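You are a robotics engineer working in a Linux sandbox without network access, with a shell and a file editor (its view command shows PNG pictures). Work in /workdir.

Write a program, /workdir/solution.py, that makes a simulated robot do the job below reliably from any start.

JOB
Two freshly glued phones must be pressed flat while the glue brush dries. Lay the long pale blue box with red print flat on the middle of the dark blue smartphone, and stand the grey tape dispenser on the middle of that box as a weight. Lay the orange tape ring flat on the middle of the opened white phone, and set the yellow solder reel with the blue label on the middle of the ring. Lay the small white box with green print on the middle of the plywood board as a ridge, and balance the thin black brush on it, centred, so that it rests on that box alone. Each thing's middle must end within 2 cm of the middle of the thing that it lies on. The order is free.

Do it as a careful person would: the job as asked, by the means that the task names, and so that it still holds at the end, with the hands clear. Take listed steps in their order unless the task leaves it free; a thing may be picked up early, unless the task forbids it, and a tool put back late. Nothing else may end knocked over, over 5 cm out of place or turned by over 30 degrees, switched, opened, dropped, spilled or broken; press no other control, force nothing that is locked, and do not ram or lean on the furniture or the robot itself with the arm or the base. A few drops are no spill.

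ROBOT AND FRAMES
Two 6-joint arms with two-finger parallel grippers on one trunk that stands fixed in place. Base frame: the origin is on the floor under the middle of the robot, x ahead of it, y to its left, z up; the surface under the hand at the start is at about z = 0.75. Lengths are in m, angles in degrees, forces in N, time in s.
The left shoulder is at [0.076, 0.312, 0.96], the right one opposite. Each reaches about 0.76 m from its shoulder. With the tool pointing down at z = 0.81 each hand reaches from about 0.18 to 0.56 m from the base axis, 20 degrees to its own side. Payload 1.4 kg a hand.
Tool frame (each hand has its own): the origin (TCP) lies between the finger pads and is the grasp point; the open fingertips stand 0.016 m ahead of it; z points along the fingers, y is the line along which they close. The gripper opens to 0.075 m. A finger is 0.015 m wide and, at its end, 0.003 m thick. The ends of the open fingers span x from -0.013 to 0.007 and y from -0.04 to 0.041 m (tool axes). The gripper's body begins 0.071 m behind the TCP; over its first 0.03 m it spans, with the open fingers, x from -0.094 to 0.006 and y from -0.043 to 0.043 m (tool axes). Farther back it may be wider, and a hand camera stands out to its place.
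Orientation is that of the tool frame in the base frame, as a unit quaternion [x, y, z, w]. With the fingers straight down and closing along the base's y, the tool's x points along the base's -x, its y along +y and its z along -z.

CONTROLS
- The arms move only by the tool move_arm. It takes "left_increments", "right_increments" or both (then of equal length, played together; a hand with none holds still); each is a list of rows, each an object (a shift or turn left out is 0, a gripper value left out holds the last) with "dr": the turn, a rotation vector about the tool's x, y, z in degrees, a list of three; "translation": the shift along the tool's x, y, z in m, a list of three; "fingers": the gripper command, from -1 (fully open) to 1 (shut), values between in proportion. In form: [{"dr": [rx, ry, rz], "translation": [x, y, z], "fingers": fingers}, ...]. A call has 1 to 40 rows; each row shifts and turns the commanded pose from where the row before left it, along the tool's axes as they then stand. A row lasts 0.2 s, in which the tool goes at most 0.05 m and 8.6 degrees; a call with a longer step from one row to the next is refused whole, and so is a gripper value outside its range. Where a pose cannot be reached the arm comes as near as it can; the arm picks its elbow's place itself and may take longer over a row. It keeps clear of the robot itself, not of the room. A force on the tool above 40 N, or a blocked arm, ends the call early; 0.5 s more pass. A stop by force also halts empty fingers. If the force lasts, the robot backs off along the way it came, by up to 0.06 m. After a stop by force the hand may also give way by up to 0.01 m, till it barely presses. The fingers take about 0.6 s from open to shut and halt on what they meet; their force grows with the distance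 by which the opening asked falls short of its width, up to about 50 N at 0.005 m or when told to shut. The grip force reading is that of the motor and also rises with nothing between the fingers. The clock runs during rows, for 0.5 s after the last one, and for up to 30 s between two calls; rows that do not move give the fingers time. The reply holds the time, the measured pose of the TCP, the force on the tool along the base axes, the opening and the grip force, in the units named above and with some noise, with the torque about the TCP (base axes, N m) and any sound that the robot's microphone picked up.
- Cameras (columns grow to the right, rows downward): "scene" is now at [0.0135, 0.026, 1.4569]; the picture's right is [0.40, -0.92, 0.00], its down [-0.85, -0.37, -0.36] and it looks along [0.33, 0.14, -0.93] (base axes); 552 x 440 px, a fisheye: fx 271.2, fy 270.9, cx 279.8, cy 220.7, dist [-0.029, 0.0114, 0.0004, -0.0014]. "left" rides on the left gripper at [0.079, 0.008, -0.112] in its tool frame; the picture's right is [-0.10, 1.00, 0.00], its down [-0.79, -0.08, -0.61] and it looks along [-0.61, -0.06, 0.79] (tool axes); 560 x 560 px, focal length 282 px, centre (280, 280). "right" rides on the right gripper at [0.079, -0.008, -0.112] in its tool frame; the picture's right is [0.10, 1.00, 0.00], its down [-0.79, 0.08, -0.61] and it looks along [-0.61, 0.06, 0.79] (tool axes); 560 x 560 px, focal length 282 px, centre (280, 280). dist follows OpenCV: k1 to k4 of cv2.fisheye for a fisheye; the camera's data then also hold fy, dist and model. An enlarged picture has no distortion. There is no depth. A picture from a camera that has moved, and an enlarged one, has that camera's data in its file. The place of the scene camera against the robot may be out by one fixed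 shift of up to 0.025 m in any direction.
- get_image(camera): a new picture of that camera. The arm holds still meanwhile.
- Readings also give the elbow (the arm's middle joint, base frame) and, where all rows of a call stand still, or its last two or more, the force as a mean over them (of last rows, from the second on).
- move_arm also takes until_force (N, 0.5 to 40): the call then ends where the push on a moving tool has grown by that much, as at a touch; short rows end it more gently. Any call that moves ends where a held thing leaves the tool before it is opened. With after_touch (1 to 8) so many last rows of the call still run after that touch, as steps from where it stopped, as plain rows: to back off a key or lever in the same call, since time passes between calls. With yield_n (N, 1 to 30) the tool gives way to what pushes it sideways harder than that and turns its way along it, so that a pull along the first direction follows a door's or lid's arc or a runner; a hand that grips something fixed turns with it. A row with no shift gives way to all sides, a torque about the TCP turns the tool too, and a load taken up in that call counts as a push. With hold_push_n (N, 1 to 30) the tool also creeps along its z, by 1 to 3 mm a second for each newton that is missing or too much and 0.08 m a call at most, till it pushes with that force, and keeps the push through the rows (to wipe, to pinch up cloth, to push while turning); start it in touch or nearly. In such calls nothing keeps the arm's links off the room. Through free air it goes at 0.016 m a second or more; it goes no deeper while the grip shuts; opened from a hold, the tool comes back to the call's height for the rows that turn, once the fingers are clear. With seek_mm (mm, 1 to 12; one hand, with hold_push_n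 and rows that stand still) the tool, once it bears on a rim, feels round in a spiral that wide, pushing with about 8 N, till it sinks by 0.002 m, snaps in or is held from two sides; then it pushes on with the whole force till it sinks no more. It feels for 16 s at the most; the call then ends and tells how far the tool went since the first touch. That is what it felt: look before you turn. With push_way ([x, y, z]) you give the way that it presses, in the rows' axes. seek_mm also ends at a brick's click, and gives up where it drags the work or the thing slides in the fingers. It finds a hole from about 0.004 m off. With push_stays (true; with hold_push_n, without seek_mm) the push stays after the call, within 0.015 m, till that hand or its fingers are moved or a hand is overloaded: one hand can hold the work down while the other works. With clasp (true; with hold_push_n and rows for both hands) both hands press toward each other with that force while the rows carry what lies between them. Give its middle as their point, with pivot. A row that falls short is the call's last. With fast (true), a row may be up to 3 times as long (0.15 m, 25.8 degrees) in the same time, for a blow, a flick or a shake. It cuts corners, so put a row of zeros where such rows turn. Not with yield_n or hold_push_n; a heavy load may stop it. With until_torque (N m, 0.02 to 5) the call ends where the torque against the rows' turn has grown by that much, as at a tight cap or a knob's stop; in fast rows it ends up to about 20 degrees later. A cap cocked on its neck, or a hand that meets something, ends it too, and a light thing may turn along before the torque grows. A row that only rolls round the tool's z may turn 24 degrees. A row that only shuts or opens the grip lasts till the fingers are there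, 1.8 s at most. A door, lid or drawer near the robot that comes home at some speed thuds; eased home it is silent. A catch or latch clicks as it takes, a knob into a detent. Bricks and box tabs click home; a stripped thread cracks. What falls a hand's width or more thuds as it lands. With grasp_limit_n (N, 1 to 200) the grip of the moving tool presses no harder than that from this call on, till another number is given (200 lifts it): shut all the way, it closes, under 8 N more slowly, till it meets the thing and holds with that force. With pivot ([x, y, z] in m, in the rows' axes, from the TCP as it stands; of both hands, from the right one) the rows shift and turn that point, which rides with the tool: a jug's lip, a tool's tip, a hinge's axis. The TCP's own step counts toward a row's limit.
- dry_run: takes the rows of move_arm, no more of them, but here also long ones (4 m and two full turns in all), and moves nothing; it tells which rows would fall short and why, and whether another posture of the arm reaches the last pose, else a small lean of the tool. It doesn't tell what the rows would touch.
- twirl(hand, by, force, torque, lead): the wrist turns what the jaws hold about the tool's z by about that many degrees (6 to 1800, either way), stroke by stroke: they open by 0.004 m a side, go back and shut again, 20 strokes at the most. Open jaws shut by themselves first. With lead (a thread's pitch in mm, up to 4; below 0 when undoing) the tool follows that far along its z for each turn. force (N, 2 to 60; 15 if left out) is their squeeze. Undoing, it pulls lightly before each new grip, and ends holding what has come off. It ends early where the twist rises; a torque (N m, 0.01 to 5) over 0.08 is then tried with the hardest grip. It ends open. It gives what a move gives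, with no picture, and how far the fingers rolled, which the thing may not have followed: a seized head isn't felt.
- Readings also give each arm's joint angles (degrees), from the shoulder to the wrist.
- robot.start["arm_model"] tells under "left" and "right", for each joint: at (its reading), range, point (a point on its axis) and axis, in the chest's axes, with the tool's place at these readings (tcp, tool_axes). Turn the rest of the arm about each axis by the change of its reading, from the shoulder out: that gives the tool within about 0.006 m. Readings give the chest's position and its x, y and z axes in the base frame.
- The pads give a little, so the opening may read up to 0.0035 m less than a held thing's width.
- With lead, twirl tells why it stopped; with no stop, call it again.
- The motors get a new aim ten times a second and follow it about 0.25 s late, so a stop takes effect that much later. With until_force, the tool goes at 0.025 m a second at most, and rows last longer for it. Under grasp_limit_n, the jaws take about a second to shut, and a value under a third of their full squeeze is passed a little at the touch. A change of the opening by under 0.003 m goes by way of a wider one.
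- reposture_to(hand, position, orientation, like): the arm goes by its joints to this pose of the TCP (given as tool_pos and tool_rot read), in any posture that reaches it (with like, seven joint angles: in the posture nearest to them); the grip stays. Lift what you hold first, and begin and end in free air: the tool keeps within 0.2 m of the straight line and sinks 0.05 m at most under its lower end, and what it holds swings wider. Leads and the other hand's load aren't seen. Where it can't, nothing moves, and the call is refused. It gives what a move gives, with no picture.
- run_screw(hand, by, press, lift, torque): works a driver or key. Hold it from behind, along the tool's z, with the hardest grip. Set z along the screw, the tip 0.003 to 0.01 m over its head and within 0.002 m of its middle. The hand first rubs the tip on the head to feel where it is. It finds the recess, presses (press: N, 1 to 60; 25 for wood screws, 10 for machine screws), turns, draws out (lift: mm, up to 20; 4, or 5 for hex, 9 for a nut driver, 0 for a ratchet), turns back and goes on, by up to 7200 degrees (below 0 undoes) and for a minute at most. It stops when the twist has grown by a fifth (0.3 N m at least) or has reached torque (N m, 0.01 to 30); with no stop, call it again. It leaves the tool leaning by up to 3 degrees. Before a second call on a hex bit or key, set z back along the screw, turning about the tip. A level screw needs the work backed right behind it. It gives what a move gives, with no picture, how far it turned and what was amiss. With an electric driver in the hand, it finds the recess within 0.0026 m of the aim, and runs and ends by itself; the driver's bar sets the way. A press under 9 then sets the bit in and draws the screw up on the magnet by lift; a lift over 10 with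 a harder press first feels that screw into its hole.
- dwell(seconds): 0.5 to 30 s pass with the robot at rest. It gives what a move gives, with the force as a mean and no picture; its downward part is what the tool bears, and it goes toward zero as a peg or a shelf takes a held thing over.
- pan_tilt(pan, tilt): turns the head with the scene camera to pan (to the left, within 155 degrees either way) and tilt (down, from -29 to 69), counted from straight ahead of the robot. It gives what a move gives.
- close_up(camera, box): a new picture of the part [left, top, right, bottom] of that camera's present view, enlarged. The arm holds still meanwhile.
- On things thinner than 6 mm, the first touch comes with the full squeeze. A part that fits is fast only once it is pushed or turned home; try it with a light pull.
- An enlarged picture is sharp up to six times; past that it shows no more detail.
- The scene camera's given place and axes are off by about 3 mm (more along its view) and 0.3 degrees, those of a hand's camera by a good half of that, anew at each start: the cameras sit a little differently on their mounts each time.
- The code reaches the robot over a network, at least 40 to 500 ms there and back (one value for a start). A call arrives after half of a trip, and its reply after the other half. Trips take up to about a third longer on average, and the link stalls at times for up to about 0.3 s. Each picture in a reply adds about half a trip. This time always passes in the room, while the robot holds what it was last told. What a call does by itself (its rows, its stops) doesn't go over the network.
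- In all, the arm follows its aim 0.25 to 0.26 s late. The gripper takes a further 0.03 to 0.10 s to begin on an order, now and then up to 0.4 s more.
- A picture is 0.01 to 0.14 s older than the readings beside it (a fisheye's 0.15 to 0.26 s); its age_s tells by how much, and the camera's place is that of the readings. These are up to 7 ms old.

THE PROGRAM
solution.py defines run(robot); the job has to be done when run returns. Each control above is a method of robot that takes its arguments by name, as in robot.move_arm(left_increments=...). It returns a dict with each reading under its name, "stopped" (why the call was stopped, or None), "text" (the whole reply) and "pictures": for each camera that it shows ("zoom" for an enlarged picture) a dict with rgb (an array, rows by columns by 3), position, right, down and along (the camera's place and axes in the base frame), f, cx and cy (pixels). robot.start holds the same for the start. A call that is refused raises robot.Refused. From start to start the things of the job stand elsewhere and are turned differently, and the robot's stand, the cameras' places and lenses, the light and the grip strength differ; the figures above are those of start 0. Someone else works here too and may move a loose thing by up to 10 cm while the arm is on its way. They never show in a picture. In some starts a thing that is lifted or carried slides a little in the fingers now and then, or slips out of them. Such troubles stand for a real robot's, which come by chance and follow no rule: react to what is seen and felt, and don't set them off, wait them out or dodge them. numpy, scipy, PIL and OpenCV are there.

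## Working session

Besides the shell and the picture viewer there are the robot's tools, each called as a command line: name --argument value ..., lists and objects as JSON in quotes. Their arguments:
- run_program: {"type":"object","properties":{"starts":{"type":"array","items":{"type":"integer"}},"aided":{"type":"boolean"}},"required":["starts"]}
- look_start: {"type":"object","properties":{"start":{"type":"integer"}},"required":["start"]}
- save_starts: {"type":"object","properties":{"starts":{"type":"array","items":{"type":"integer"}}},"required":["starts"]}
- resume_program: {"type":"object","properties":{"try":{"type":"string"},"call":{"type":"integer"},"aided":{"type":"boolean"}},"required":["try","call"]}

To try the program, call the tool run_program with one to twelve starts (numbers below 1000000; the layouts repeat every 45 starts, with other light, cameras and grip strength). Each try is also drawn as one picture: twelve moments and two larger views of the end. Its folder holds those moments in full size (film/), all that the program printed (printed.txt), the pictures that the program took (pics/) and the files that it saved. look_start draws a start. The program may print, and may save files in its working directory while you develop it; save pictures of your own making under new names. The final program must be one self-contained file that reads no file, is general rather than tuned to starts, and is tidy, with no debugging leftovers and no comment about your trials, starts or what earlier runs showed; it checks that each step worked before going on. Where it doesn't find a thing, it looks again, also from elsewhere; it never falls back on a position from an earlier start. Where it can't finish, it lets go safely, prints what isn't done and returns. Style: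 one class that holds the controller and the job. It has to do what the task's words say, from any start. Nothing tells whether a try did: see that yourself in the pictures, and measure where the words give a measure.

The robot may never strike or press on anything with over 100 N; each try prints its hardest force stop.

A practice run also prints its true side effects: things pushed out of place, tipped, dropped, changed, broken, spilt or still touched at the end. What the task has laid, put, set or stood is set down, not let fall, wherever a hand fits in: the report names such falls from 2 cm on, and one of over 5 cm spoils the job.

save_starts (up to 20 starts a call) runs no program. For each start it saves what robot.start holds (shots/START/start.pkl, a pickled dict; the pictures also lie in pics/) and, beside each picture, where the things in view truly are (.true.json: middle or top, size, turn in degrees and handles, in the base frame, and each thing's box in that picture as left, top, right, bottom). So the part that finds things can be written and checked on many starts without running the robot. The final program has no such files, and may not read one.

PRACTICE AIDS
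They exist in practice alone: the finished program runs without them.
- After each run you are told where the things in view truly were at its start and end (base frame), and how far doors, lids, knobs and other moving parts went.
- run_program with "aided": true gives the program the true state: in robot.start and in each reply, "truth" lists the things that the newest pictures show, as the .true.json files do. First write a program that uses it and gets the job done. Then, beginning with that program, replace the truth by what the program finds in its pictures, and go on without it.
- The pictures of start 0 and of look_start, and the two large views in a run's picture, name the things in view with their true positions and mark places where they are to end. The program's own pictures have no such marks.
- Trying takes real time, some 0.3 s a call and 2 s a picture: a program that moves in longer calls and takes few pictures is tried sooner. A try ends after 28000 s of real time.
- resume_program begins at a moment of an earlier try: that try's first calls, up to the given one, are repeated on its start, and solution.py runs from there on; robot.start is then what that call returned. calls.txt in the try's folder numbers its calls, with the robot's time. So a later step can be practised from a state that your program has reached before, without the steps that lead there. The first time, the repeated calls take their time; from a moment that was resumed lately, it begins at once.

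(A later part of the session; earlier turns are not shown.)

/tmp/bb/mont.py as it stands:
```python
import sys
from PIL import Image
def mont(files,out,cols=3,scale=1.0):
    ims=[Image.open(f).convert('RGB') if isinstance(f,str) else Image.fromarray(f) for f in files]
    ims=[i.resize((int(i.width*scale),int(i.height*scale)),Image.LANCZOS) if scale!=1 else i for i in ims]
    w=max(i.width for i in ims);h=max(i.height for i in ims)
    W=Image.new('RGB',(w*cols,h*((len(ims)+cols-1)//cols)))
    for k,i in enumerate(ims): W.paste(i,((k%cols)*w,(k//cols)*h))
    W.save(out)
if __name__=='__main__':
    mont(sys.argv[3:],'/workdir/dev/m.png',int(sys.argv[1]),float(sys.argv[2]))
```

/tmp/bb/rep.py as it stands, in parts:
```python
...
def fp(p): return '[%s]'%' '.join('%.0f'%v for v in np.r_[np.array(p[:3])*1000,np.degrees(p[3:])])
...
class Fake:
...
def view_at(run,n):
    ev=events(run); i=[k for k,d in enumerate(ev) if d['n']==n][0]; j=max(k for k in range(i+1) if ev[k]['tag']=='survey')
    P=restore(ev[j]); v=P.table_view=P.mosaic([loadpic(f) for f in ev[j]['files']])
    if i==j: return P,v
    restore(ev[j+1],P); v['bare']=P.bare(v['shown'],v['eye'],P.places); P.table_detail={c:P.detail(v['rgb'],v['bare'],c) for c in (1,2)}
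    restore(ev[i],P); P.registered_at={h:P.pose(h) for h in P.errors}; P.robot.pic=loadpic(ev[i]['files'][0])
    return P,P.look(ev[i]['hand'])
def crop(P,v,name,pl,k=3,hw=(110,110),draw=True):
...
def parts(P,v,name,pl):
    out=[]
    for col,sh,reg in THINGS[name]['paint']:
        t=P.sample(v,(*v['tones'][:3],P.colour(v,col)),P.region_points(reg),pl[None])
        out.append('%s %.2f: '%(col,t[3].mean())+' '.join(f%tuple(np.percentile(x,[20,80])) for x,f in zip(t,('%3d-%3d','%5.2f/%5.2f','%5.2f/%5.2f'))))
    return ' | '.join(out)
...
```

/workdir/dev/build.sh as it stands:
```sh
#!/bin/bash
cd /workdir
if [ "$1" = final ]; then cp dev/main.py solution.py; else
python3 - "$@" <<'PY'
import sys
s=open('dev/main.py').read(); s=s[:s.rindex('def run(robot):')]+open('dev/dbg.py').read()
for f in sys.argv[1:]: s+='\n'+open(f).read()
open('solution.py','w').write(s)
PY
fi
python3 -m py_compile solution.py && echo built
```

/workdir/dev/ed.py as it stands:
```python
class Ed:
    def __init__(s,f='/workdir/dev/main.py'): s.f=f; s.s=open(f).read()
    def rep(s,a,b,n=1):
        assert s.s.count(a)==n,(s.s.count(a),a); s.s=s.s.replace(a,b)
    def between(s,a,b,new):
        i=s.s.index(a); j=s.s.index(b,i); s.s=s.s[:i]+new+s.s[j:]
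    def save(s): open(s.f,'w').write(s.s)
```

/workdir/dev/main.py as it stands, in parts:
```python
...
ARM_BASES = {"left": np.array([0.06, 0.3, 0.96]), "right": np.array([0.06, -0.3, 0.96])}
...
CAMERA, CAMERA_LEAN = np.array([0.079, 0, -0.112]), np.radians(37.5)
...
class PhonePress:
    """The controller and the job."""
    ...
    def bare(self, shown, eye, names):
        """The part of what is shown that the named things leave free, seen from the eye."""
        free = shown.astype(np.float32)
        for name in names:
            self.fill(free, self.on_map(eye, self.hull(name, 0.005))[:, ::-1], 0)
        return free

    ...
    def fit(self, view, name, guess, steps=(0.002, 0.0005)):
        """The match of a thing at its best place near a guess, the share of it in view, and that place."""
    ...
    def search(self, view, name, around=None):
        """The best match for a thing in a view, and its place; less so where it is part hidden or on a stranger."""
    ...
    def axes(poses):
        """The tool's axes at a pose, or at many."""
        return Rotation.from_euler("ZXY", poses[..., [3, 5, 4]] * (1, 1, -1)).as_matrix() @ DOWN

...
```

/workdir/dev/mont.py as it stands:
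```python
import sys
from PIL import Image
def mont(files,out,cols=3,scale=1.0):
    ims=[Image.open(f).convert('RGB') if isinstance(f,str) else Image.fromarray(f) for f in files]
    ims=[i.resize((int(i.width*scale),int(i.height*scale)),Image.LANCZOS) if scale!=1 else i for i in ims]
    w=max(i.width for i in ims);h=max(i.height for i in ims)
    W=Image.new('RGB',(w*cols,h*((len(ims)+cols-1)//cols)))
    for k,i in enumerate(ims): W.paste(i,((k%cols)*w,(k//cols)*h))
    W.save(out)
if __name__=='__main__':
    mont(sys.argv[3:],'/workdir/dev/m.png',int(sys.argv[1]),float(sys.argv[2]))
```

View /workdir/runs/023_start244/film.png

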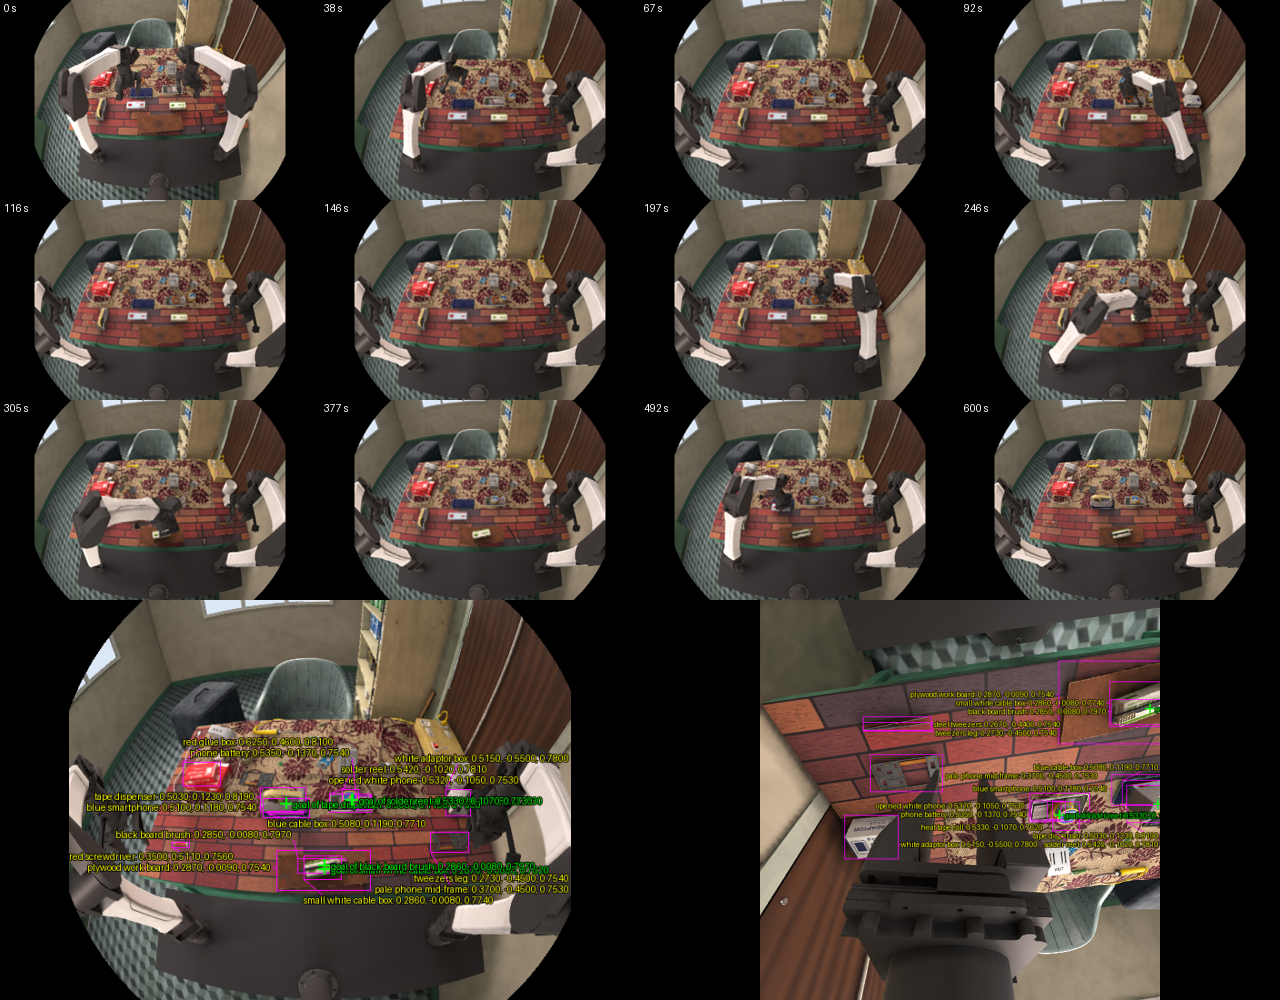

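```bash
cd /workdir && grep -h "plan brush" runs/023_start244/dbg.txt | cut -c1-100 | head -12; grep -h "robot's body\|itself" runs/*/dbg.txt | wc -l; grep -l "robot's body" runs/*/dbg.txt; grep -h "track ring" runs/02[0-3]*/dbg.txt | awk '{print $7"/"$9}' | sort | head -30 | tr '\n' ' '; cd dev; cat > t9.py <<'EOF'
from rep import *
ims=[]
log=open('/workdir/runs/023_start249/dbg.txt').read().splitlines()
ns=[int(l.split()[0]) for l in log if 'track ring' in l and int(l.split()[0])>140][:3]
print([l[:120] for l in log if 'track ring' in l and int(l.split()[0])>140])
for n in ns:
    P,v=view_at('023_start249',n); pl=P.places['ring']
    print(n,parts(P,v,'ring',pl),P.fit(v,'ring',pl,(0.0005,))[:2])
    ims.append(cv2.resize(P.robot.pic['rgb'][:400],None,fx=1,fy=1))
    free=P.bare(v['shown'],v['eye'],['reel']); v['rgb']*=(.6+.4*free)[...,None]
    ims.append(cv2.resize(crop(P,v,'ring',pl,3,hw=(67,93),draw=2),(560,400)))
Image.fromarray(np.vstack([np.hstack(ims[0::2]),np.hstack(ims[1::2])])).save('/tmp/a.png')
EOF
python3 t9.py
```

```text
226 311.2   plan brush  white box 0.30 right [275 -257 767 -1 15 0]
229 321.9   plan brush  white box 0.30 right [275 -257 767 -1 15 0]
234 330.6   plan brush  white box 0.30 right [275 -257 767 -1 15 0]
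247 340.8   plan brush  white box 0.39 right [278 -257 767 -1 5 0]
250 349.1   plan brush  white box 0.39 right [278 -257 767 -1 5 0]
255 357.9   plan brush  white box 0.39 right [278 -257 767 -1 5 0]
272 377.0   plan brush  white box 0.25 right [276 -193 767 26 15 0]
275 386.5   plan brush  white box 0.25 right [276 -193 767 26 15 0]
278 393.2   plan brush  white box 0.25 right [276 -193 767 26 15 0]
12
runs/019_start163/dbg.txt
runs/022_start240/dbg.txt
runs/023_start244/dbg.txt
runs/023_start247/dbg.txt
0.48/0.56 0.55/1.00 0.57/1.00 0.65/1.00 0.73/1.00 0.76/0.59 0.77/1.00 0.88/1.00 0.99/1.00 1.07/1.00 1.11/1.00 1.15/1.00 1.17/1.00 1.18/0.89 1.22/1.00 1.25/1.00 1.27/1.00 1.30/1.00 1.33/1.00 1.35/0.30 1.36/0.12 1.36/0.14 1.36/0.16 1.37/0.13 1.38/0.30 1.39/0.79 1.40/1.00 1.41/1.00 1.42/0.84 1.42/1.00 ['189 302.8    track ring False stay 0.76 seen 0.59 best 0.96 [-8 -2 0 3]  search 0.95 0.66 [-8 -2 0 156] (-0 0)', '227 362.6    track ring True stay 1.62 seen 0.47 best 1.62 [0 0 0 3]   (-0 0)']
189 amber 0.22:  78-187  0.00/ 0.06  0.00/ 0.14 | orange 0.16:  74-160  0.03/ 0.11  0.06/ 0.26 | orange 0.00:  70-116  0.01/ 0.06  0.01/ 0.16 (np.float64(0.7600238238014225), np.float32(0.58872765))
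227 amber 0.62:  77-101  0.02/ 0.26  0.04/ 0.22 | orange 0.33:  67-109  0.04/ 0.27  0.04/ 0.22 | orange 0.49:  77- 97  0.10/ 0.27  0.11/ 0.26 (np.float64(1.6242743209392616), np.float32(0.46628866))
```

View /tmp/a.png

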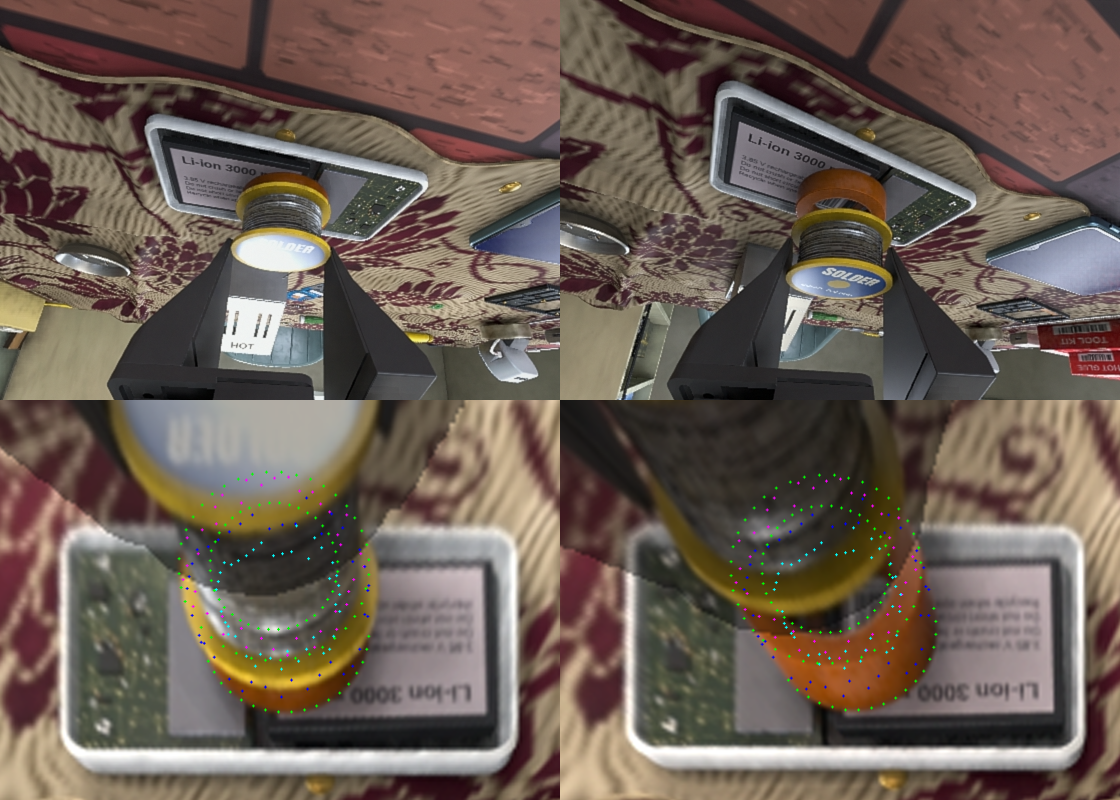

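```bash
cd /workdir && for f in $(grep -l "robot's body" runs/*/dbg.txt); do echo $f; grep -A1 "robot's body" $f | grep -v "^--" | sed 's/out of reach, approached as far as the arm can//; s/the arm would meet the robot.s body//' | cut -c1-130; done; python3 - <<'EOF'
import re,glob,numpy as np,sys
sys.path.insert(0,'/workdir/dev')
from rep import *
P=PhonePress(Fake()); R=[]
for f in glob.glob('/workdir/runs/0[12]*/dbg.txt'):
    prev=''
    for l in open(f):
        m=re.search(r'go (left|right) \[([-\d ]+)\] off \[([-\d ]+)\]',l)
        if m:
            g=np.array(m[2].split(),float); o=np.array(m[3].split(),float)
            if len(g)==6:
                p=g+o; p=np.r_[p[:3]/1000,np.radians(p[3:])]
                cam=p[:3]+P.axes(p)@CAMERA; d=cam-ARM_BASES[m[1]]
                R.append((np.hypot(*d[:2])*1000,np.hypot(*cam[:2])*1000,m[1],fp(p),fp(cam),'BODY' if "robot's body" in prev else '',f[14:26]))
        prev=l
R.sort(key=lambda r:r[0])
n=0
for r in R:
    if r[0]<175 and int(r[4].strip('[]').split()[2])<1000 and n<26 or r[5]: print('%.0f %.0f'%r[:2],*r[2:]); n+=1
EOF
```

```text
runs/019_start163/dbg.txt
417 774.3       text: left hand : row 3 (row 3: ; short by 0.007 m and 0.0 degrees)
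418 775.4       text: left hand : row 1 (row 1: ; short by 0.009 m and 1.0 degrees)
419 776.5       text: left hand : row 1 (row 1: ; short by 0.009 m and 1.0 degrees)
420 777.5       text: left hand : row 1 (row 1: ; short by 0.009 m and 1.0 degrees)
420 777.5     go left [266 -52 779 326 20 0] off [1 -3 17 -0 1 -1] calls 4 slack 5.1 F [0.9 0.1 1.5]
421 778.6       text: left hand : row 1 (row 1: ; short by 0.0 m and 0.0 degrees)
421 778.6     press [0 0 -0 -0 -0 -0] F [0.8 0.1 1.4]
runs/022_start240/dbg.txt
133 176.6       text: right hand : row 2 (row 2: ; short by 0.0 m and 0.0 degrees)
133 176.6     press [1 0 -0 0 0 -0] F [1.1 0.  2.1]
runs/023_start244/dbg.txt
235 333.8       text: right hand : row 3 (row 3: ; short by 0.011 m and 0.0 degrees)
236 334.7       text: right hand : row 1 (row 1: ; short by 0.006 m and 0.0 degrees)
237 335.6       text: right hand : row 1 (row 1: ; short by 0.007 m and 0.0 degrees)
238 336.5       text: right hand : row 1 (row 1: ; short by 0.007 m and 0.0 degrees)
238 336.5     go right [275 -257 770 -1 15 0] off [2 -0 14 0 1 -0] calls 4 slack 1.7 F [1.1 1.6 2.7]
281 400.5       text: right hand : row 2 (row 2: ; short by 0.0 m and 0.0 degrees)
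281 400.5     press [-0 0 -0 0 -0 -0] F [2.1 0.4 4. ]
runs/023_start247/dbg.txt
361 438.8       text: left hand : row 5 (row 5: ; short by 0.0 m and 0.0 degrees)
361 438.8     press [1 0 -6 -0 1 0] F [-1.   0.2  7.6]
113 306 right [270 -258 815 0 15 -0] [165 -258 903]  023_start244
118 307 right [275 -256 861 -1 15 1] [170 -256 949]  023_start244
119 307 right [277 -257 784 -1 16 0] [170 -255 870] BODY 023_start244
121 308 right [278 -257 801 -1 15 0] [173 -255 889]  023_start244
128 369 left [298 278 805 -20 25 0] [186 319 873]  023_start247
128 369 left [298 278 851 -20 25 0] [186 319 919]  023_start247
133 317 right [272 -257 825 -0 4 0] [185 -257 931]  023_start244
133 372 left [303 278 777 340 25 0] [191 319 845]  023_start247
134 300 right [274 -194 826 26 15 0] [179 -240 914]  023_start244
134 373 left [304 279 793 -20 25 0] [192 320 861]  023_start247
134 299 right [274 -193 788 26 15 0] [179 -239 876]  023_start244
136 302 right [278 -194 860 26 16 0] [182 -241 946]  023_start244
136 318 right [275 -256 786 0 4 0] [188 -256 892]  023_start244
136 318 right [277 -258 801 -1 5 0] [189 -256 906]  023_start244
136 300 right [276 -193 799 26 15 0] [181 -239 887]  023_start244
136 299 right [276 -192 769 26 15 0] [181 -238 857]  023_start244
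137 318 right [278 -257 769 -1 5 0] [190 -255 874]  023_start244
138 317 right [280 -255 862 -1 6 0] [190 -253 965]  023_start244
143 375 left [307 276 772 -21 20 0] [202 316 850]  023_start247
143 375 left [309 276 863 -21 21 1] [202 316 939]  023_start247
144 375 left [308 275 810 -21 20 0] [203 315 888]  023_start247
145 376 left [309 276 793 -21 20 0] [204 316 871]  023_start247
156 301 right [276 -185 860 28 5 -0] [198 -227 965]  023_start244
158 369 right [325 -297 786 -0 16 -0] [218 -297 872]  020_start151
159 367 right [324 -295 821 0 15 0] [219 -295 909]  020_start151
159 301 right [278 -183 830 28 5 0] [200 -225 935]  023_start244
312 174 left [267 -55 796 326 21 -1] [173 10 872] BODY 019_start163
```

```bash
cd /workdir/dev && python3 - <<'EOF'
from ed import Ed
e=Ed()
e.rep('''RIGHTMOST = -0.49  # for a wrist; a wall stands at the table's right end
''','''RIGHTMOST = -0.49  # for a wrist; a wall stands at the table's right end
BODY_NORMAL, BODY_OFFSET = np.array([0.82, 0, 0.57]), 0.64  # a plane that keeps a hand's camera off the robot's base
''')
e.rep('''        return np.c_[joints / 0.2, (0.512 - stretch) / 0.02, (out - 0.09) / 0.05, to_wall / 0.05].min(1)
''','''        to_body = (tcp + axes @ CAMERA) @ BODY_NORMAL - BODY_OFFSET
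        return np.c_[joints / 0.2, (0.512 - stretch) / 0.02, (out - 0.09) / 0.05, to_wall / 0.05, to_body / 0.02].min(1)
''')
e.save()
EOF
python3 -c "
import numpy as np
for c in [(170,870),(173,872),(181,857),(191,839),(190,874),(165,903)]: print(c,(np.array(c)@[.82,.57]/1000-.64)/.02)"
awk 'length>120{print FILENAME": "FNR": "length}' main.py; python3 -m pyflakes main.py 2>&1 | head; python3 - <<'EOF'
import re
s=open('/workdir/dev/main.py').read()
for n in set(re.findall(r'\b[A-Z][A-Z_]{2,}\b',s))|set(re.findall(r'def (\w+)',s))|set(re.findall(r'self\.(\w+) =',s)):
    if len(re.findall(r'\b'+n+r'\b',s))<2: print('once:',n)
for c in re.findall(r'^    "([a-z ]+)": \(\(',s,re.M):
    if s.count('"%s"'%c)<2: print('colour unused',c)
EOF
(timeout 570 python3 mock.py "range(0,45,2)" | cut -c1-150 > /tmp/m0) & timeout 570 python3 mock.py "range(1,45,2)" | cut -c1-150 > /tmp/m1; wait; cat /tmp/m0 /tmp/m1 | wc -l; cat /tmp/m0 /tmp/m1 | grep -i "trouble\|not done\|w-\|HOOK"; grep "^19\|^15\|^22 " /tmp/m0 /tmp/m1
```

```text
(170, 870) -0.23500000000000187
(173, 872) -0.054999999999999494
(181, 857) -0.15450000000000186
(191, 839) -0.25750000000000495
(190, 874) 0.6989999999999941
(165, 903) 0.5004999999999982
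python3.13: No module named pyflakes
once: TCP
once: __init__
once: BORDER_CONSTANT
once: TM_CCOEFF_NORMED
45
0 HOOK [745 93 775 -66 45 43]|rig l45 RIM31 3.9|rel r25 0.0|whx r15 0.3|brh r15 0.1|blx l25 0.6|dir l35 0.5 w0.5 
24 rig>SPOT l45 RIM15 1.6|rig r35 0.2|rel r35 0.2|whx r15 0.4|brh r15 0.1|blx l25 2.2|dir l35 0.2 w-0.3 
3 rig l45 0.5|rel r25 0.1|whx l25 0.2|brh r15 0.4|blx l15 0.7|dir l25 0.3 w-0.0 
/tmp/m0:22 rig l45 0.5|rel r25 0.1|whx r15 0.3|brh r15 0.1|blx l25 0.6|dir l30 0.6 w0.5 
/tmp/m1:15 rig l30 0.1|rel r20 0.0|whx l15 0.1|brh r5 0.6|blx l15 0.6|dir l15 0.4 w0.5 
/tmp/m1:19 rig l35 0.2|rel r15 0.0|whx l25 0.2|brh r5 0.4|blx l15 0.4|dir l15 0.4 w0.4 
```

```bash
cd /workdir/dev && python3 - <<'EOF'
from ed import Ed
e=Ed()
e.rep('except (RuntimeError, ValueError, cv2.error, self.robot.Refused) as trouble:','except (RuntimeError, ValueError, LookupError, cv2.error, self.robot.Refused) as trouble:')
e.save()
EOF
cp main.py main_v5.py; ./build.sh final; cd ..; grep -c "open(\|pickle\|truth" solution.py; md5sum solution.py
```

```text
built
0
be9964ad87138158e8d4b7dd9cef4993  solution.py
```

run_program --starts '[276,283,299,300,301,302,303,304,305,307,309,310]'

```text
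start 276: the program ran to its end; ended at 465 s after 267 calls; force stops 0; side effects: none; picture: runs/024_start276/film.png
truly, at the start (base frame, m): blue cable box middle [0.403, 0.23, 0.762], turned 90.0 degrees; blue smartphone middle [0.51, 0.067, 0.754], turned 180.0 degrees; tape dispenser middle [0.405, 0.348, 0.786], turned -180.0 degrees; heat tape roll middle [0.73, 0.034, 0.756], turned 0.0 degrees; opened white phone middle [0.53, -0.15, 0.753], turned 90.0 degrees; solder reel middle [0.58, -0.281, 0.763], turned 90.0 degrees; small white cable box middle [0.275, -0.233, 0.765], turned 90.0 degrees; plywood work board middle [0.385, -0.089, 0.754], turned 84.0 degrees; black board brush middle [0.442, -0.368, 0.758], turned 180.0 degrees; phone battery middle [0.53, -0.178, 0.754], turned 91.0 degrees; pale phone mid-frame middle [0.37, -0.5, 0.753], turned 90.0 degrees; tweezers leg middle [0.273, -0.5, 0.754], turned to -0.0 degrees (shut 0.0, open 5.0); steel tweezers middle [0.267, -0.49, 0.754], turned 90.0 degrees; steel parts dish middle [0.692, -0.312, 0.757], turned 90.0 degrees; red screwdriver middle [0.35, 0.461, 0.756], turned 90.0 degrees; dark phone mid-frame middle [0.64, 0.195, 0.753], turned 82.0 degrees
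truly, at the end (base frame, m): blue cable box middle [0.508, 0.061, 0.771], turned 80.0 degrees; blue smartphone middle [0.51, 0.067, 0.754], turned 180.0 degrees; tape dispenser middle [0.505, 0.069, 0.819], turned 91.0 degrees; opened white phone middle [0.53, -0.15, 0.753], turned 90.0 degrees; solder reel middle [0.534, -0.15, 0.781], turned 92.0 degrees; small white cable box middle [0.382, -0.09, 0.774], turned 114.0 degrees; plywood work board middle [0.385, -0.089, 0.754], turned 84.0 degrees; black board brush middle [0.38, -0.091, 0.797], turned -67.0 degrees; red screwdriver middle [0.35, 0.461, 0.756], turned 90.0 degrees; steel tweezers middle [0.267, -0.49, 0.754], turned 90.0 degrees; tweezers leg middle [0.273, -0.5, 0.754], turned to -0.0 degrees (shut 0.0, open 5.0); pale phone mid-frame middle [0.37, -0.5, 0.753], turned 90.0 degrees; phone battery middle [0.53, -0.178, 0.754], turned 91.0 degrees; white adaptor box middle [0.515, -0.6, 0.78], turned 86.0 degrees
truly, parts that move: tweezers leg turns from 0 (shut) to 5 (open) degrees: -0 at the start, -0 to -0 on the way, -0 at the end; far board screw turns from 0 (shut) to 360 (open) degrees: 0 at the start, 0 to 0 on the way, 0 at the end; near board screw turns from 0 (shut) to 360 (open) degrees: 0 at the start, 0 to 0 on the way, 0 at the end; phone quieter key slides from 0 (shut) to 1 (open) mm: -0 at the start, -0 to -0 on the way, -0 at the end; phone louder key slides from 0 (shut) to 1 (open) mm: -0 at the start, -0 to -0 on the way, -0 at the end
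Trouble: the blue box is not where it was.
The job is done.

start 283: the simulator could not run this start; take another

start 299: the program ran to its end; ended at 363 s after 241 calls; force stops 0; side effects: none; picture: runs/024_start299/film.png
truly, at the start (base frame, m): blue cable box middle [0.325, 0.221, 0.762], turned 90.0 degrees; blue smartphone middle [0.56, 0.117, 0.754], turned 180.0 degrees; tape dispenser middle [0.447, 0.41, 0.786], turned -180.0 degrees; heat tape roll middle [0.653, 0.074, 0.756], turned 95.0 degrees; opened white phone middle [0.58, -0.1, 0.753], turned 90.0 degrees; solder reel middle [0.63, -0.231, 0.763], turned 90.0 degrees; small white cable box middle [0.353, -0.119, 0.765], turned 90.0 degrees; plywood work board middle [0.45, 0.0, 0.754], turned 90.0 degrees; black board brush middle [0.356, -0.318, 0.758], turned 180.0 degrees; phone battery middle [0.58, -0.128, 0.754], turned 91.0 degrees; pale phone mid-frame middle [0.42, -0.45, 0.753], turned 90.0 degrees; red screwdriver middle [0.4, 0.511, 0.756], turned 90.0 degrees
truly, at the end (base frame, m): blue cable box middle [0.559, 0.117, 0.771], turned 100.0 degrees; blue smartphone middle [0.56, 0.117, 0.754], turned 180.0 degrees; tape dispenser middle [0.556, 0.118, 0.819], turned 111.0 degrees; heat tape roll middle [0.585, -0.104, 0.762], turned 96.0 degrees; opened white phone middle [0.58, -0.1, 0.753], turned 90.0 degrees; solder reel middle [0.593, -0.103, 0.781], turned 91.0 degrees; small white cable box middle [0.451, 0.0, 0.774], turned 130.0 degrees; plywood work board middle [0.45, 0.0, 0.754], turned 90.0 degrees; black board brush middle [0.448, 0.0, 0.797], turned 130.0 degrees; steel tweezers middle [0.317, -0.44, 0.754],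 turned 90.0 degrees; tweezers leg middle [0.323, -0.45, 0.754], turned to -0.0 degrees (shut 0.0, open 5.0); red screwdriver middle [0.4, 0.511, 0.756], turned 90.0 degrees; pale phone mid-frame middle [0.42, -0.45, 0.753], turned 90.0 degrees; white adaptor box middle [0.565, -0.55, 0.78], turned 86.0 degrees
truly, parts that move: tweezers leg turns from 0 (shut) to 5 (open) degrees: -0 at the start, -0 to -0 on the way, -0 at the end; far board screw turns from 0 (shut) to 360 (open) degrees: 0 at the start, 0 to 0 on the way, 0 at the end; near board screw turns from 0 (shut) to 360 (open) degrees: 0 at the start, 0 to 0 on the way, 0 at the end; phone louder key slides from 0 (shut) to 1 (open) mm: -0 at the start, -0 to -0 on the way, -0 at the end; phone quieter key slides from 0 (shut) to 1 (open) mm: -0 at the start, -0 to -0 on the way, -0 at the end; phone power key slides from 0 (shut) to 1 (open) mm: -0 at the start, -0 to -0 on the way, -0 at the end
The job is done.

start 300: the program ran to its end; ended at 507 s after 285 calls; force stops 0; side effects: none; picture: runs/024_start300/film.png
truly, at the start (base frame, m): blue cable box middle [0.369, 0.361, 0.762], turned 90.0 degrees; blue smartphone middle [0.56, 0.167, 0.754], turned 180.0 degrees; tape dispenser middle [0.447, 0.451, 0.786], turned 180.0 degrees; heat tape roll middle [0.676, 0.182, 0.756], turned -175.0 degrees; opened white phone middle [0.58, -0.05, 0.753], turned 90.0 degrees; solder reel middle [0.63, -0.181, 0.763], turned 90.0 degrees; small white cable box middle [0.341, -0.088, 0.765], turned 90.0 degrees; plywood work board middle [0.45, 0.05, 0.754], turned 90.0 degrees; black board brush middle [0.487, -0.221, 0.758], turned 180.0 degrees; phone battery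 middle [0.58, -0.078, 0.754], turned 91.0 degrees; tweezers leg middle [0.323, -0.4, 0.754], turned to -0.0 degrees (shut 0.0, open 5.0); steel tweezers middle [0.317, -0.39, 0.754], turned 90.0 degrees; pale phone mid-frame middle [0.42, -0.4, 0.753], turned 90.0 degrees; red screwdriver middle [0.4, 0.561, 0.756], turned 90.0 degrees; dark phone mid-frame middle [0.69, 0.295, 0.753], turned 82.0 degrees
truly, at the end (base frame, m): blue cable box middle [0.564, 0.169, 0.771], turned 90.0 degrees; blue smartphone middle [0.56, 0.167, 0.754], turned 180.0 degrees; tape dispenser middle [0.566, 0.168, 0.819], turned 100.0 degrees; heat tape roll middle [0.583, -0.047, 0.762], turned 174.0 degrees; opened white phone middle [0.579, -0.05, 0.753], turned 90.0 degrees; solder reel middle [0.589, -0.045, 0.781], turned 93.0 degrees; small white cable box middle [0.451, 0.052, 0.774], turned 130.0 degrees; plywood work board middle [0.45, 0.05, 0.754], turned 90.0 degrees; black board brush middle [0.442, 0.054, 0.797], turned -71.0 degrees; steel tweezers middle [0.317, -0.39, 0.754], turned 90.0 degrees; tweezers leg middle [0.323, -0.4, 0.754], turned to -0.0 degrees (shut 0.0, open 5.0); red screwdriver middle [0.4, 0.561, 0.756], turned 90.0 degrees; pale phone mid-frame middle [0.42, -0.4, 0.753], turned 90.0 degrees; white adaptor box middle [0.565, -0.5, 0.78], turned 86.0 degrees
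truly, parts that move: tweezers leg turns from 0 (shut) to 5 (open) degrees: -0 at the start, -0 to -0 on the way, -0 at the end; far board screw turns from 0 (shut) to 360 (open) degrees: 0 at the start, 0 to 0 on the way, 0 at the end; near board screw turns from 0 (shut) to 360 (open) degrees: 0 at the start, 0 to 0 on the way, 0 at the end; phone louder key slides from 0 (shut) to 1 (open) mm: -0 at the start, -0 to -0 on the way, -0 at the end; phone quieter key slides from 0 (shut) to 1 (open) mm: -0 at the start, -0 to -0 on the way, -0 at the end; phone power key slides from 0 (shut) to 1 (open) mm: -0 at the start, -0 to -0 on the way, -0 at the end
Trouble: the dispenser has left the fingers.
The job is done.

start 301: the program ran to its end; ended at 407 s after 228 calls; force stops 0; side effects: none; picture: runs/024_start301/film.png
truly, at the start (base frame, m): blue cable box middle [0.345, 0.256, 0.762], turned 90.0 degrees; blue smartphone middle [0.51, 0.167, 0.754], turned 180.0 degrees; tape dispenser middle [0.513, 0.299, 0.786], turned -180.0 degrees; heat tape roll middle [0.606, 0.074, 0.756], turned -116.0 degrees; opened white phone middle [0.53, -0.05, 0.753], turned 90.0 degrees; solder reel middle [0.58, -0.181, 0.763], turned 90.0 degrees; small white cable box middle [0.313, -0.176, 0.765], turned 90.0 degrees; plywood work board middle [0.4, 0.05, 0.754], turned 90.0 degrees; black board brush middle [0.367, -0.254, 0.758], turned 180.0 degrees; phone battery middle [0.53, -0.078, 0.754], turned 91.0 degrees; pale phone mid-frame middle [0.37, -0.4, 0.753], turned 90.0 degrees; steel parts dish middle [0.692, -0.212, 0.757], turned 90.0 degrees; iron stand middle [0.733, -0.053, 0.792], turned 90.0 degrees; dark phone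 mid-frame middle [0.64, 0.295, 0.753], turned 82.0 degrees; red screwdriver middle [0.35, 0.561, 0.756], turned 90.0 degrees
truly, at the end (base frame, m): blue cable box middle [0.509, 0.168, 0.771], turned 91.0 degrees; blue smartphone middle [0.51, 0.167, 0.754], turned -180.0 degrees; tape dispenser middle [0.509, 0.168, 0.819], turned 90.0 degrees; heat tape roll middle [0.527, -0.053, 0.762], turned -113.0 degrees; opened white phone middle [0.529, -0.053, 0.753], turned 90.0 degrees; solder reel middle [0.53, -0.054, 0.781], turned 88.0 degrees; small white cable box middle [0.401, 0.051, 0.774], turned 120.0 degrees; plywood work board middle [0.4, 0.049, 0.754], turned 90.0 degrees; black board brush middle [0.398, 0.05, 0.797], turned -60.0 degrees; steel tweezers middle [0.267, -0.39, 0.754], turned 90.0 degrees; tweezers leg middle [0.273, -0.4, 0.754], turned to -0.0 degrees (shut 0.0, open 5.0); red screwdriver middle [0.35, 0.561, 0.756], turned 90.0 degrees; pale phone mid-frame middle [0.37, -0.4, 0.753], turned 90.0 degrees; white adaptor box middle [0.515, -0.5, 0.78], turned 86.0 degrees; red glue box middle [0.625, 0.51, 0.81], turned 95.0 degrees
truly, parts that move: tweezers leg turns from 0 (shut) to 5 (open) degrees: -0 at the start, -0 to -0 on the way, -0 at the end; phone power key slides from 0 (shut) to 1 (open) mm: -0 at the start, -0 to -0 on the way, -0 at the end; far board screw turns from 0 (shut) to 360 (open) degrees: 0 at the start, 0 to 0 on the way, 0 at the end; near board screw turns from 0 (shut) to 360 (open) degrees: 0 at the start, 0 to 0 on the way, 0 at the end; phone louder key slides from 0 (shut) to 1 (open) mm: -0 at the start, -0 to -0 on the way, -0 at the end; phone quieter key slides from 0 (shut) to 1 (open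) mm: -0 at the start, -0 to -0 on the way, -0 at the end
The job is done.

start 302: the simulator could not run this start; take another

start 303: the program ran to its end; ended at 349 s after 240 calls; force stops 0; side effects: none; picture: runs/024_start303/film.png
truly, at the start (base frame, m): blue cable box middle [0.418, 0.255, 0.762], turned 90.0 degrees; blue smartphone middle [0.56, 0.167, 0.754], turned 180.0 degrees; tape dispenser middle [0.457, 0.464, 0.786], turned -180.0 degrees; heat tape roll middle [0.656, 0.14, 0.756], turned 80.0 degrees; opened white phone middle [0.58, -0.05, 0.753], turned 90.0 degrees; solder reel middle [0.63, -0.181, 0.763], turned 90.0 degrees; small white cable box middle [0.479, -0.119, 0.765], turned 90.0 degrees; plywood work board middle [0.323, 0.038, 0.754], turned -91.0 degrees; black board brush middle [0.495, -0.248, 0.758], turned 180.0 degrees; phone battery middle [0.58, -0.078, 0.754], turned 91.0 degrees; tweezers leg middle [0.323, -0.4, 0.754], turned to -0.0 degrees (shut 0.0, open 5.0); steel tweezers middle [0.317, -0.39, 0.754], turned 90.0 degrees; pale phone mid-frame middle [0.42, -0.4, 0.753], turned 90.0 degrees; dark phone mid-frame middle [0.69, 0.295, 0.753], turned 82.0 degrees
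truly, at the end (base frame, m): blue cable box middle [0.561, 0.167, 0.771], turned 91.0 degrees; blue smartphone middle [0.56, 0.167, 0.754], turned -180.0 degrees; tape dispenser middle [0.56, 0.171, 0.819], turned 101.0 degrees; heat tape roll middle [0.579, -0.053, 0.762], turned 74.0 degrees; opened white phone middle [0.579, -0.05, 0.753], turned 90.0 degrees; solder reel middle [0.583, -0.052, 0.781], turned 97.0 degrees; small white cable box middle [0.321, 0.039, 0.774], turned 70.0 degrees; plywood work board middle [0.323, 0.038, 0.754], turned -91.0 degrees; black board brush middle [0.318, 0.04, 0.797], turned -111.0 degrees; steel tweezers middle [0.317, -0.39, 0.754], turned 90.0 degrees; tweezers leg middle [0.323, -0.4, 0.754], turned to -0.0 degrees (shut 0.0, open 5.0); red screwdriver middle [0.4, 0.561, 0.756], turned 90.0 degrees; pale phone mid-frame middle [0.42, -0.4, 0.753], turned 90.0 degrees; white adaptor box middle [0.565, -0.5, 0.78], turned 86.0 degrees
truly, parts that move: tweezers leg turns from 0 (shut) to 5 (open) degrees: -0 at the start, -0 to -0 on the way, -0 at the end; far board screw turns from 0 (shut) to 360 (open) degrees: 0 at the start, 0 to 0 on the way, 0 at the end; near board screw turns from 0 (shut) to 360 (open) degrees: 0 at the start, 0 to 0 on the way, 0 at the end; phone louder key slides from 0 (shut) to 1 (open) mm: -0 at the start, -0 to -0 on the way, -0 at the end; phone quieter key slides from 0 (shut) to 1 (open) mm: -0 at the start, -0 to -0 on the way, -0 at the end
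The job is done.

start 304: the simulator could not run this start; take another

start 305: the simulator could not run this start; take another

start 307: the simulator could not run this start; take another

start 309: the simulator could not run this start; take another

start 310: the program ran to its end; ended at 335 s after 237 calls; force stops 0; side effects: none; picture: runs/024_start310/film.png
truly, at the start (base frame, m): blue cable box middle [0.401, 0.076, 0.762], turned 90.0 degrees; blue smartphone middle [0.61, 0.067, 0.754], turned 180.0 degrees; tape dispenser middle [0.531, 0.296, 0.788], turned 180.0 degrees; heat tape roll middle [0.7, -0.101, 0.756], turned 176.0 degrees; opened white phone middle [0.63, -0.15, 0.753], turned 90.0 degrees; solder reel middle [0.68, -0.281, 0.763], turned 90.0 degrees; small white cable box middle [0.488, -0.248, 0.765], turned 90.0 degrees; plywood work board middle [0.5, -0.05, 0.754], turned 90.0 degrees; black board brush middle [0.474, -0.349, 0.758], turned 180.0 degrees; steel tweezers middle [0.367, -0.49, 0.754], turned 90.0 degrees; tweezers leg middle [0.373, -0.5, 0.754], turned to -0.0 degrees (shut 0.0, open 5.0); phone battery middle [0.63, -0.178, 0.754], turned 91.0 degrees; pale phone mid-frame middle [0.47, -0.5, 0.753], turned 90.0 degrees; red screwdriver middle [0.45, 0.461, 0.756], turned 90.0 degrees
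truly, at the end (base frame, m): blue cable box middle [0.605, 0.067, 0.771], turned 120.0 degrees; blue smartphone middle [0.61, 0.067, 0.754], turned 180.0 degrees; tape dispenser middle [0.606, 0.066, 0.819], turned 130.0 degrees; heat tape roll middle [0.636, -0.15, 0.762], turned 169.0 degrees; opened white phone middle [0.63, -0.15, 0.753], turned 90.0 degrees; solder reel middle [0.645, -0.147, 0.781], turned 92.0 degrees; small white cable box middle [0.5, -0.049, 0.774], turned 50.0 degrees; plywood work board middle [0.5, -0.05, 0.754], turned 90.0 degrees; black board brush middle [0.497, -0.051, 0.797], turned -129.0 degrees; steel tweezers middle [0.367, -0.49, 0.754], turned 90.0 degrees; tweezers leg middle [0.373, -0.5, 0.754], turned to -0.0 degrees (shut 0.0, open 5.0); red screwdriver middle [0.45, 0.461, 0.756], turned 90.0 degrees; pale phone mid-frame middle [0.47, -0.5, 0.753], turned 90.0 degrees
truly, parts that move: tweezers leg turns from 0 (shut) to 5 (open) degrees: -0 at the start, -0 to -0 on the way, -0 at the end; near board screw turns from 0 (shut) to 360 (open) degrees: 0 at the start, 0 to 0 on the way, 0 at the end; far board screw turns from 0 (shut) to 360 (open) degrees: 0 at the start, 0 to 0 on the way, 0 at the end; phone power key slides from 0 (shut) to 1 (open) mm: -0 at the start, -0 to -0 on the way, -0 at the end; phone quieter key slides from 0 (shut) to 1 (open) mm: -0 at the start, -0 to -0 on the way, -0 at the end; phone louder key slides from 0 (shut) to 1 (open) mm: -0 at the start, -0 to -0 on the way, -0 at the end
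The job is done.
```

```bash
cd /workdir; ls -d runs/024_*; for s in 283 302 304 305 307 309; do echo "== $s"; ls runs/024_start$s 2>&1 | head; tail -3 runs/024_start$s/calls.txt 2>/dev/null | cut -c1-200; cat runs/024_start$s/printed.txt 2>/dev/null | tail -3; done; free -m; df -h /workdir /tmp | cat; du -sh runs cache cache2 shots; nproc
```

```text
runs/024_start276
runs/024_start283
runs/024_start299
runs/024_start300
runs/024_start301
runs/024_start302
runs/024_start303
runs/024_start304
runs/024_start305
runs/024_start307
runs/024_start309
runs/024_start310
== 283
pics
printed.txt
solution.py
== 302
pics
printed.txt
solution.py
== 304
pics
printed.txt
solution.py
== 305
pics
printed.txt
solution.py
== 307
pics
printed.txt
solution.py
== 309
pics
printed.txt
solution.py
               total        used        free      shared  buff/cache   available
Mem:            3987         368        3624          13         217        3618
Swap:              0           0           0
Filesystem      Size  Used Avail Use% Mounted on
/dev/vda        252G  5.0G   77G   7% /
/dev/vda        252G  5.0G   77G   7% /
3.1G	runs
177M	cache
109M	cache2
189M	shots
2
```

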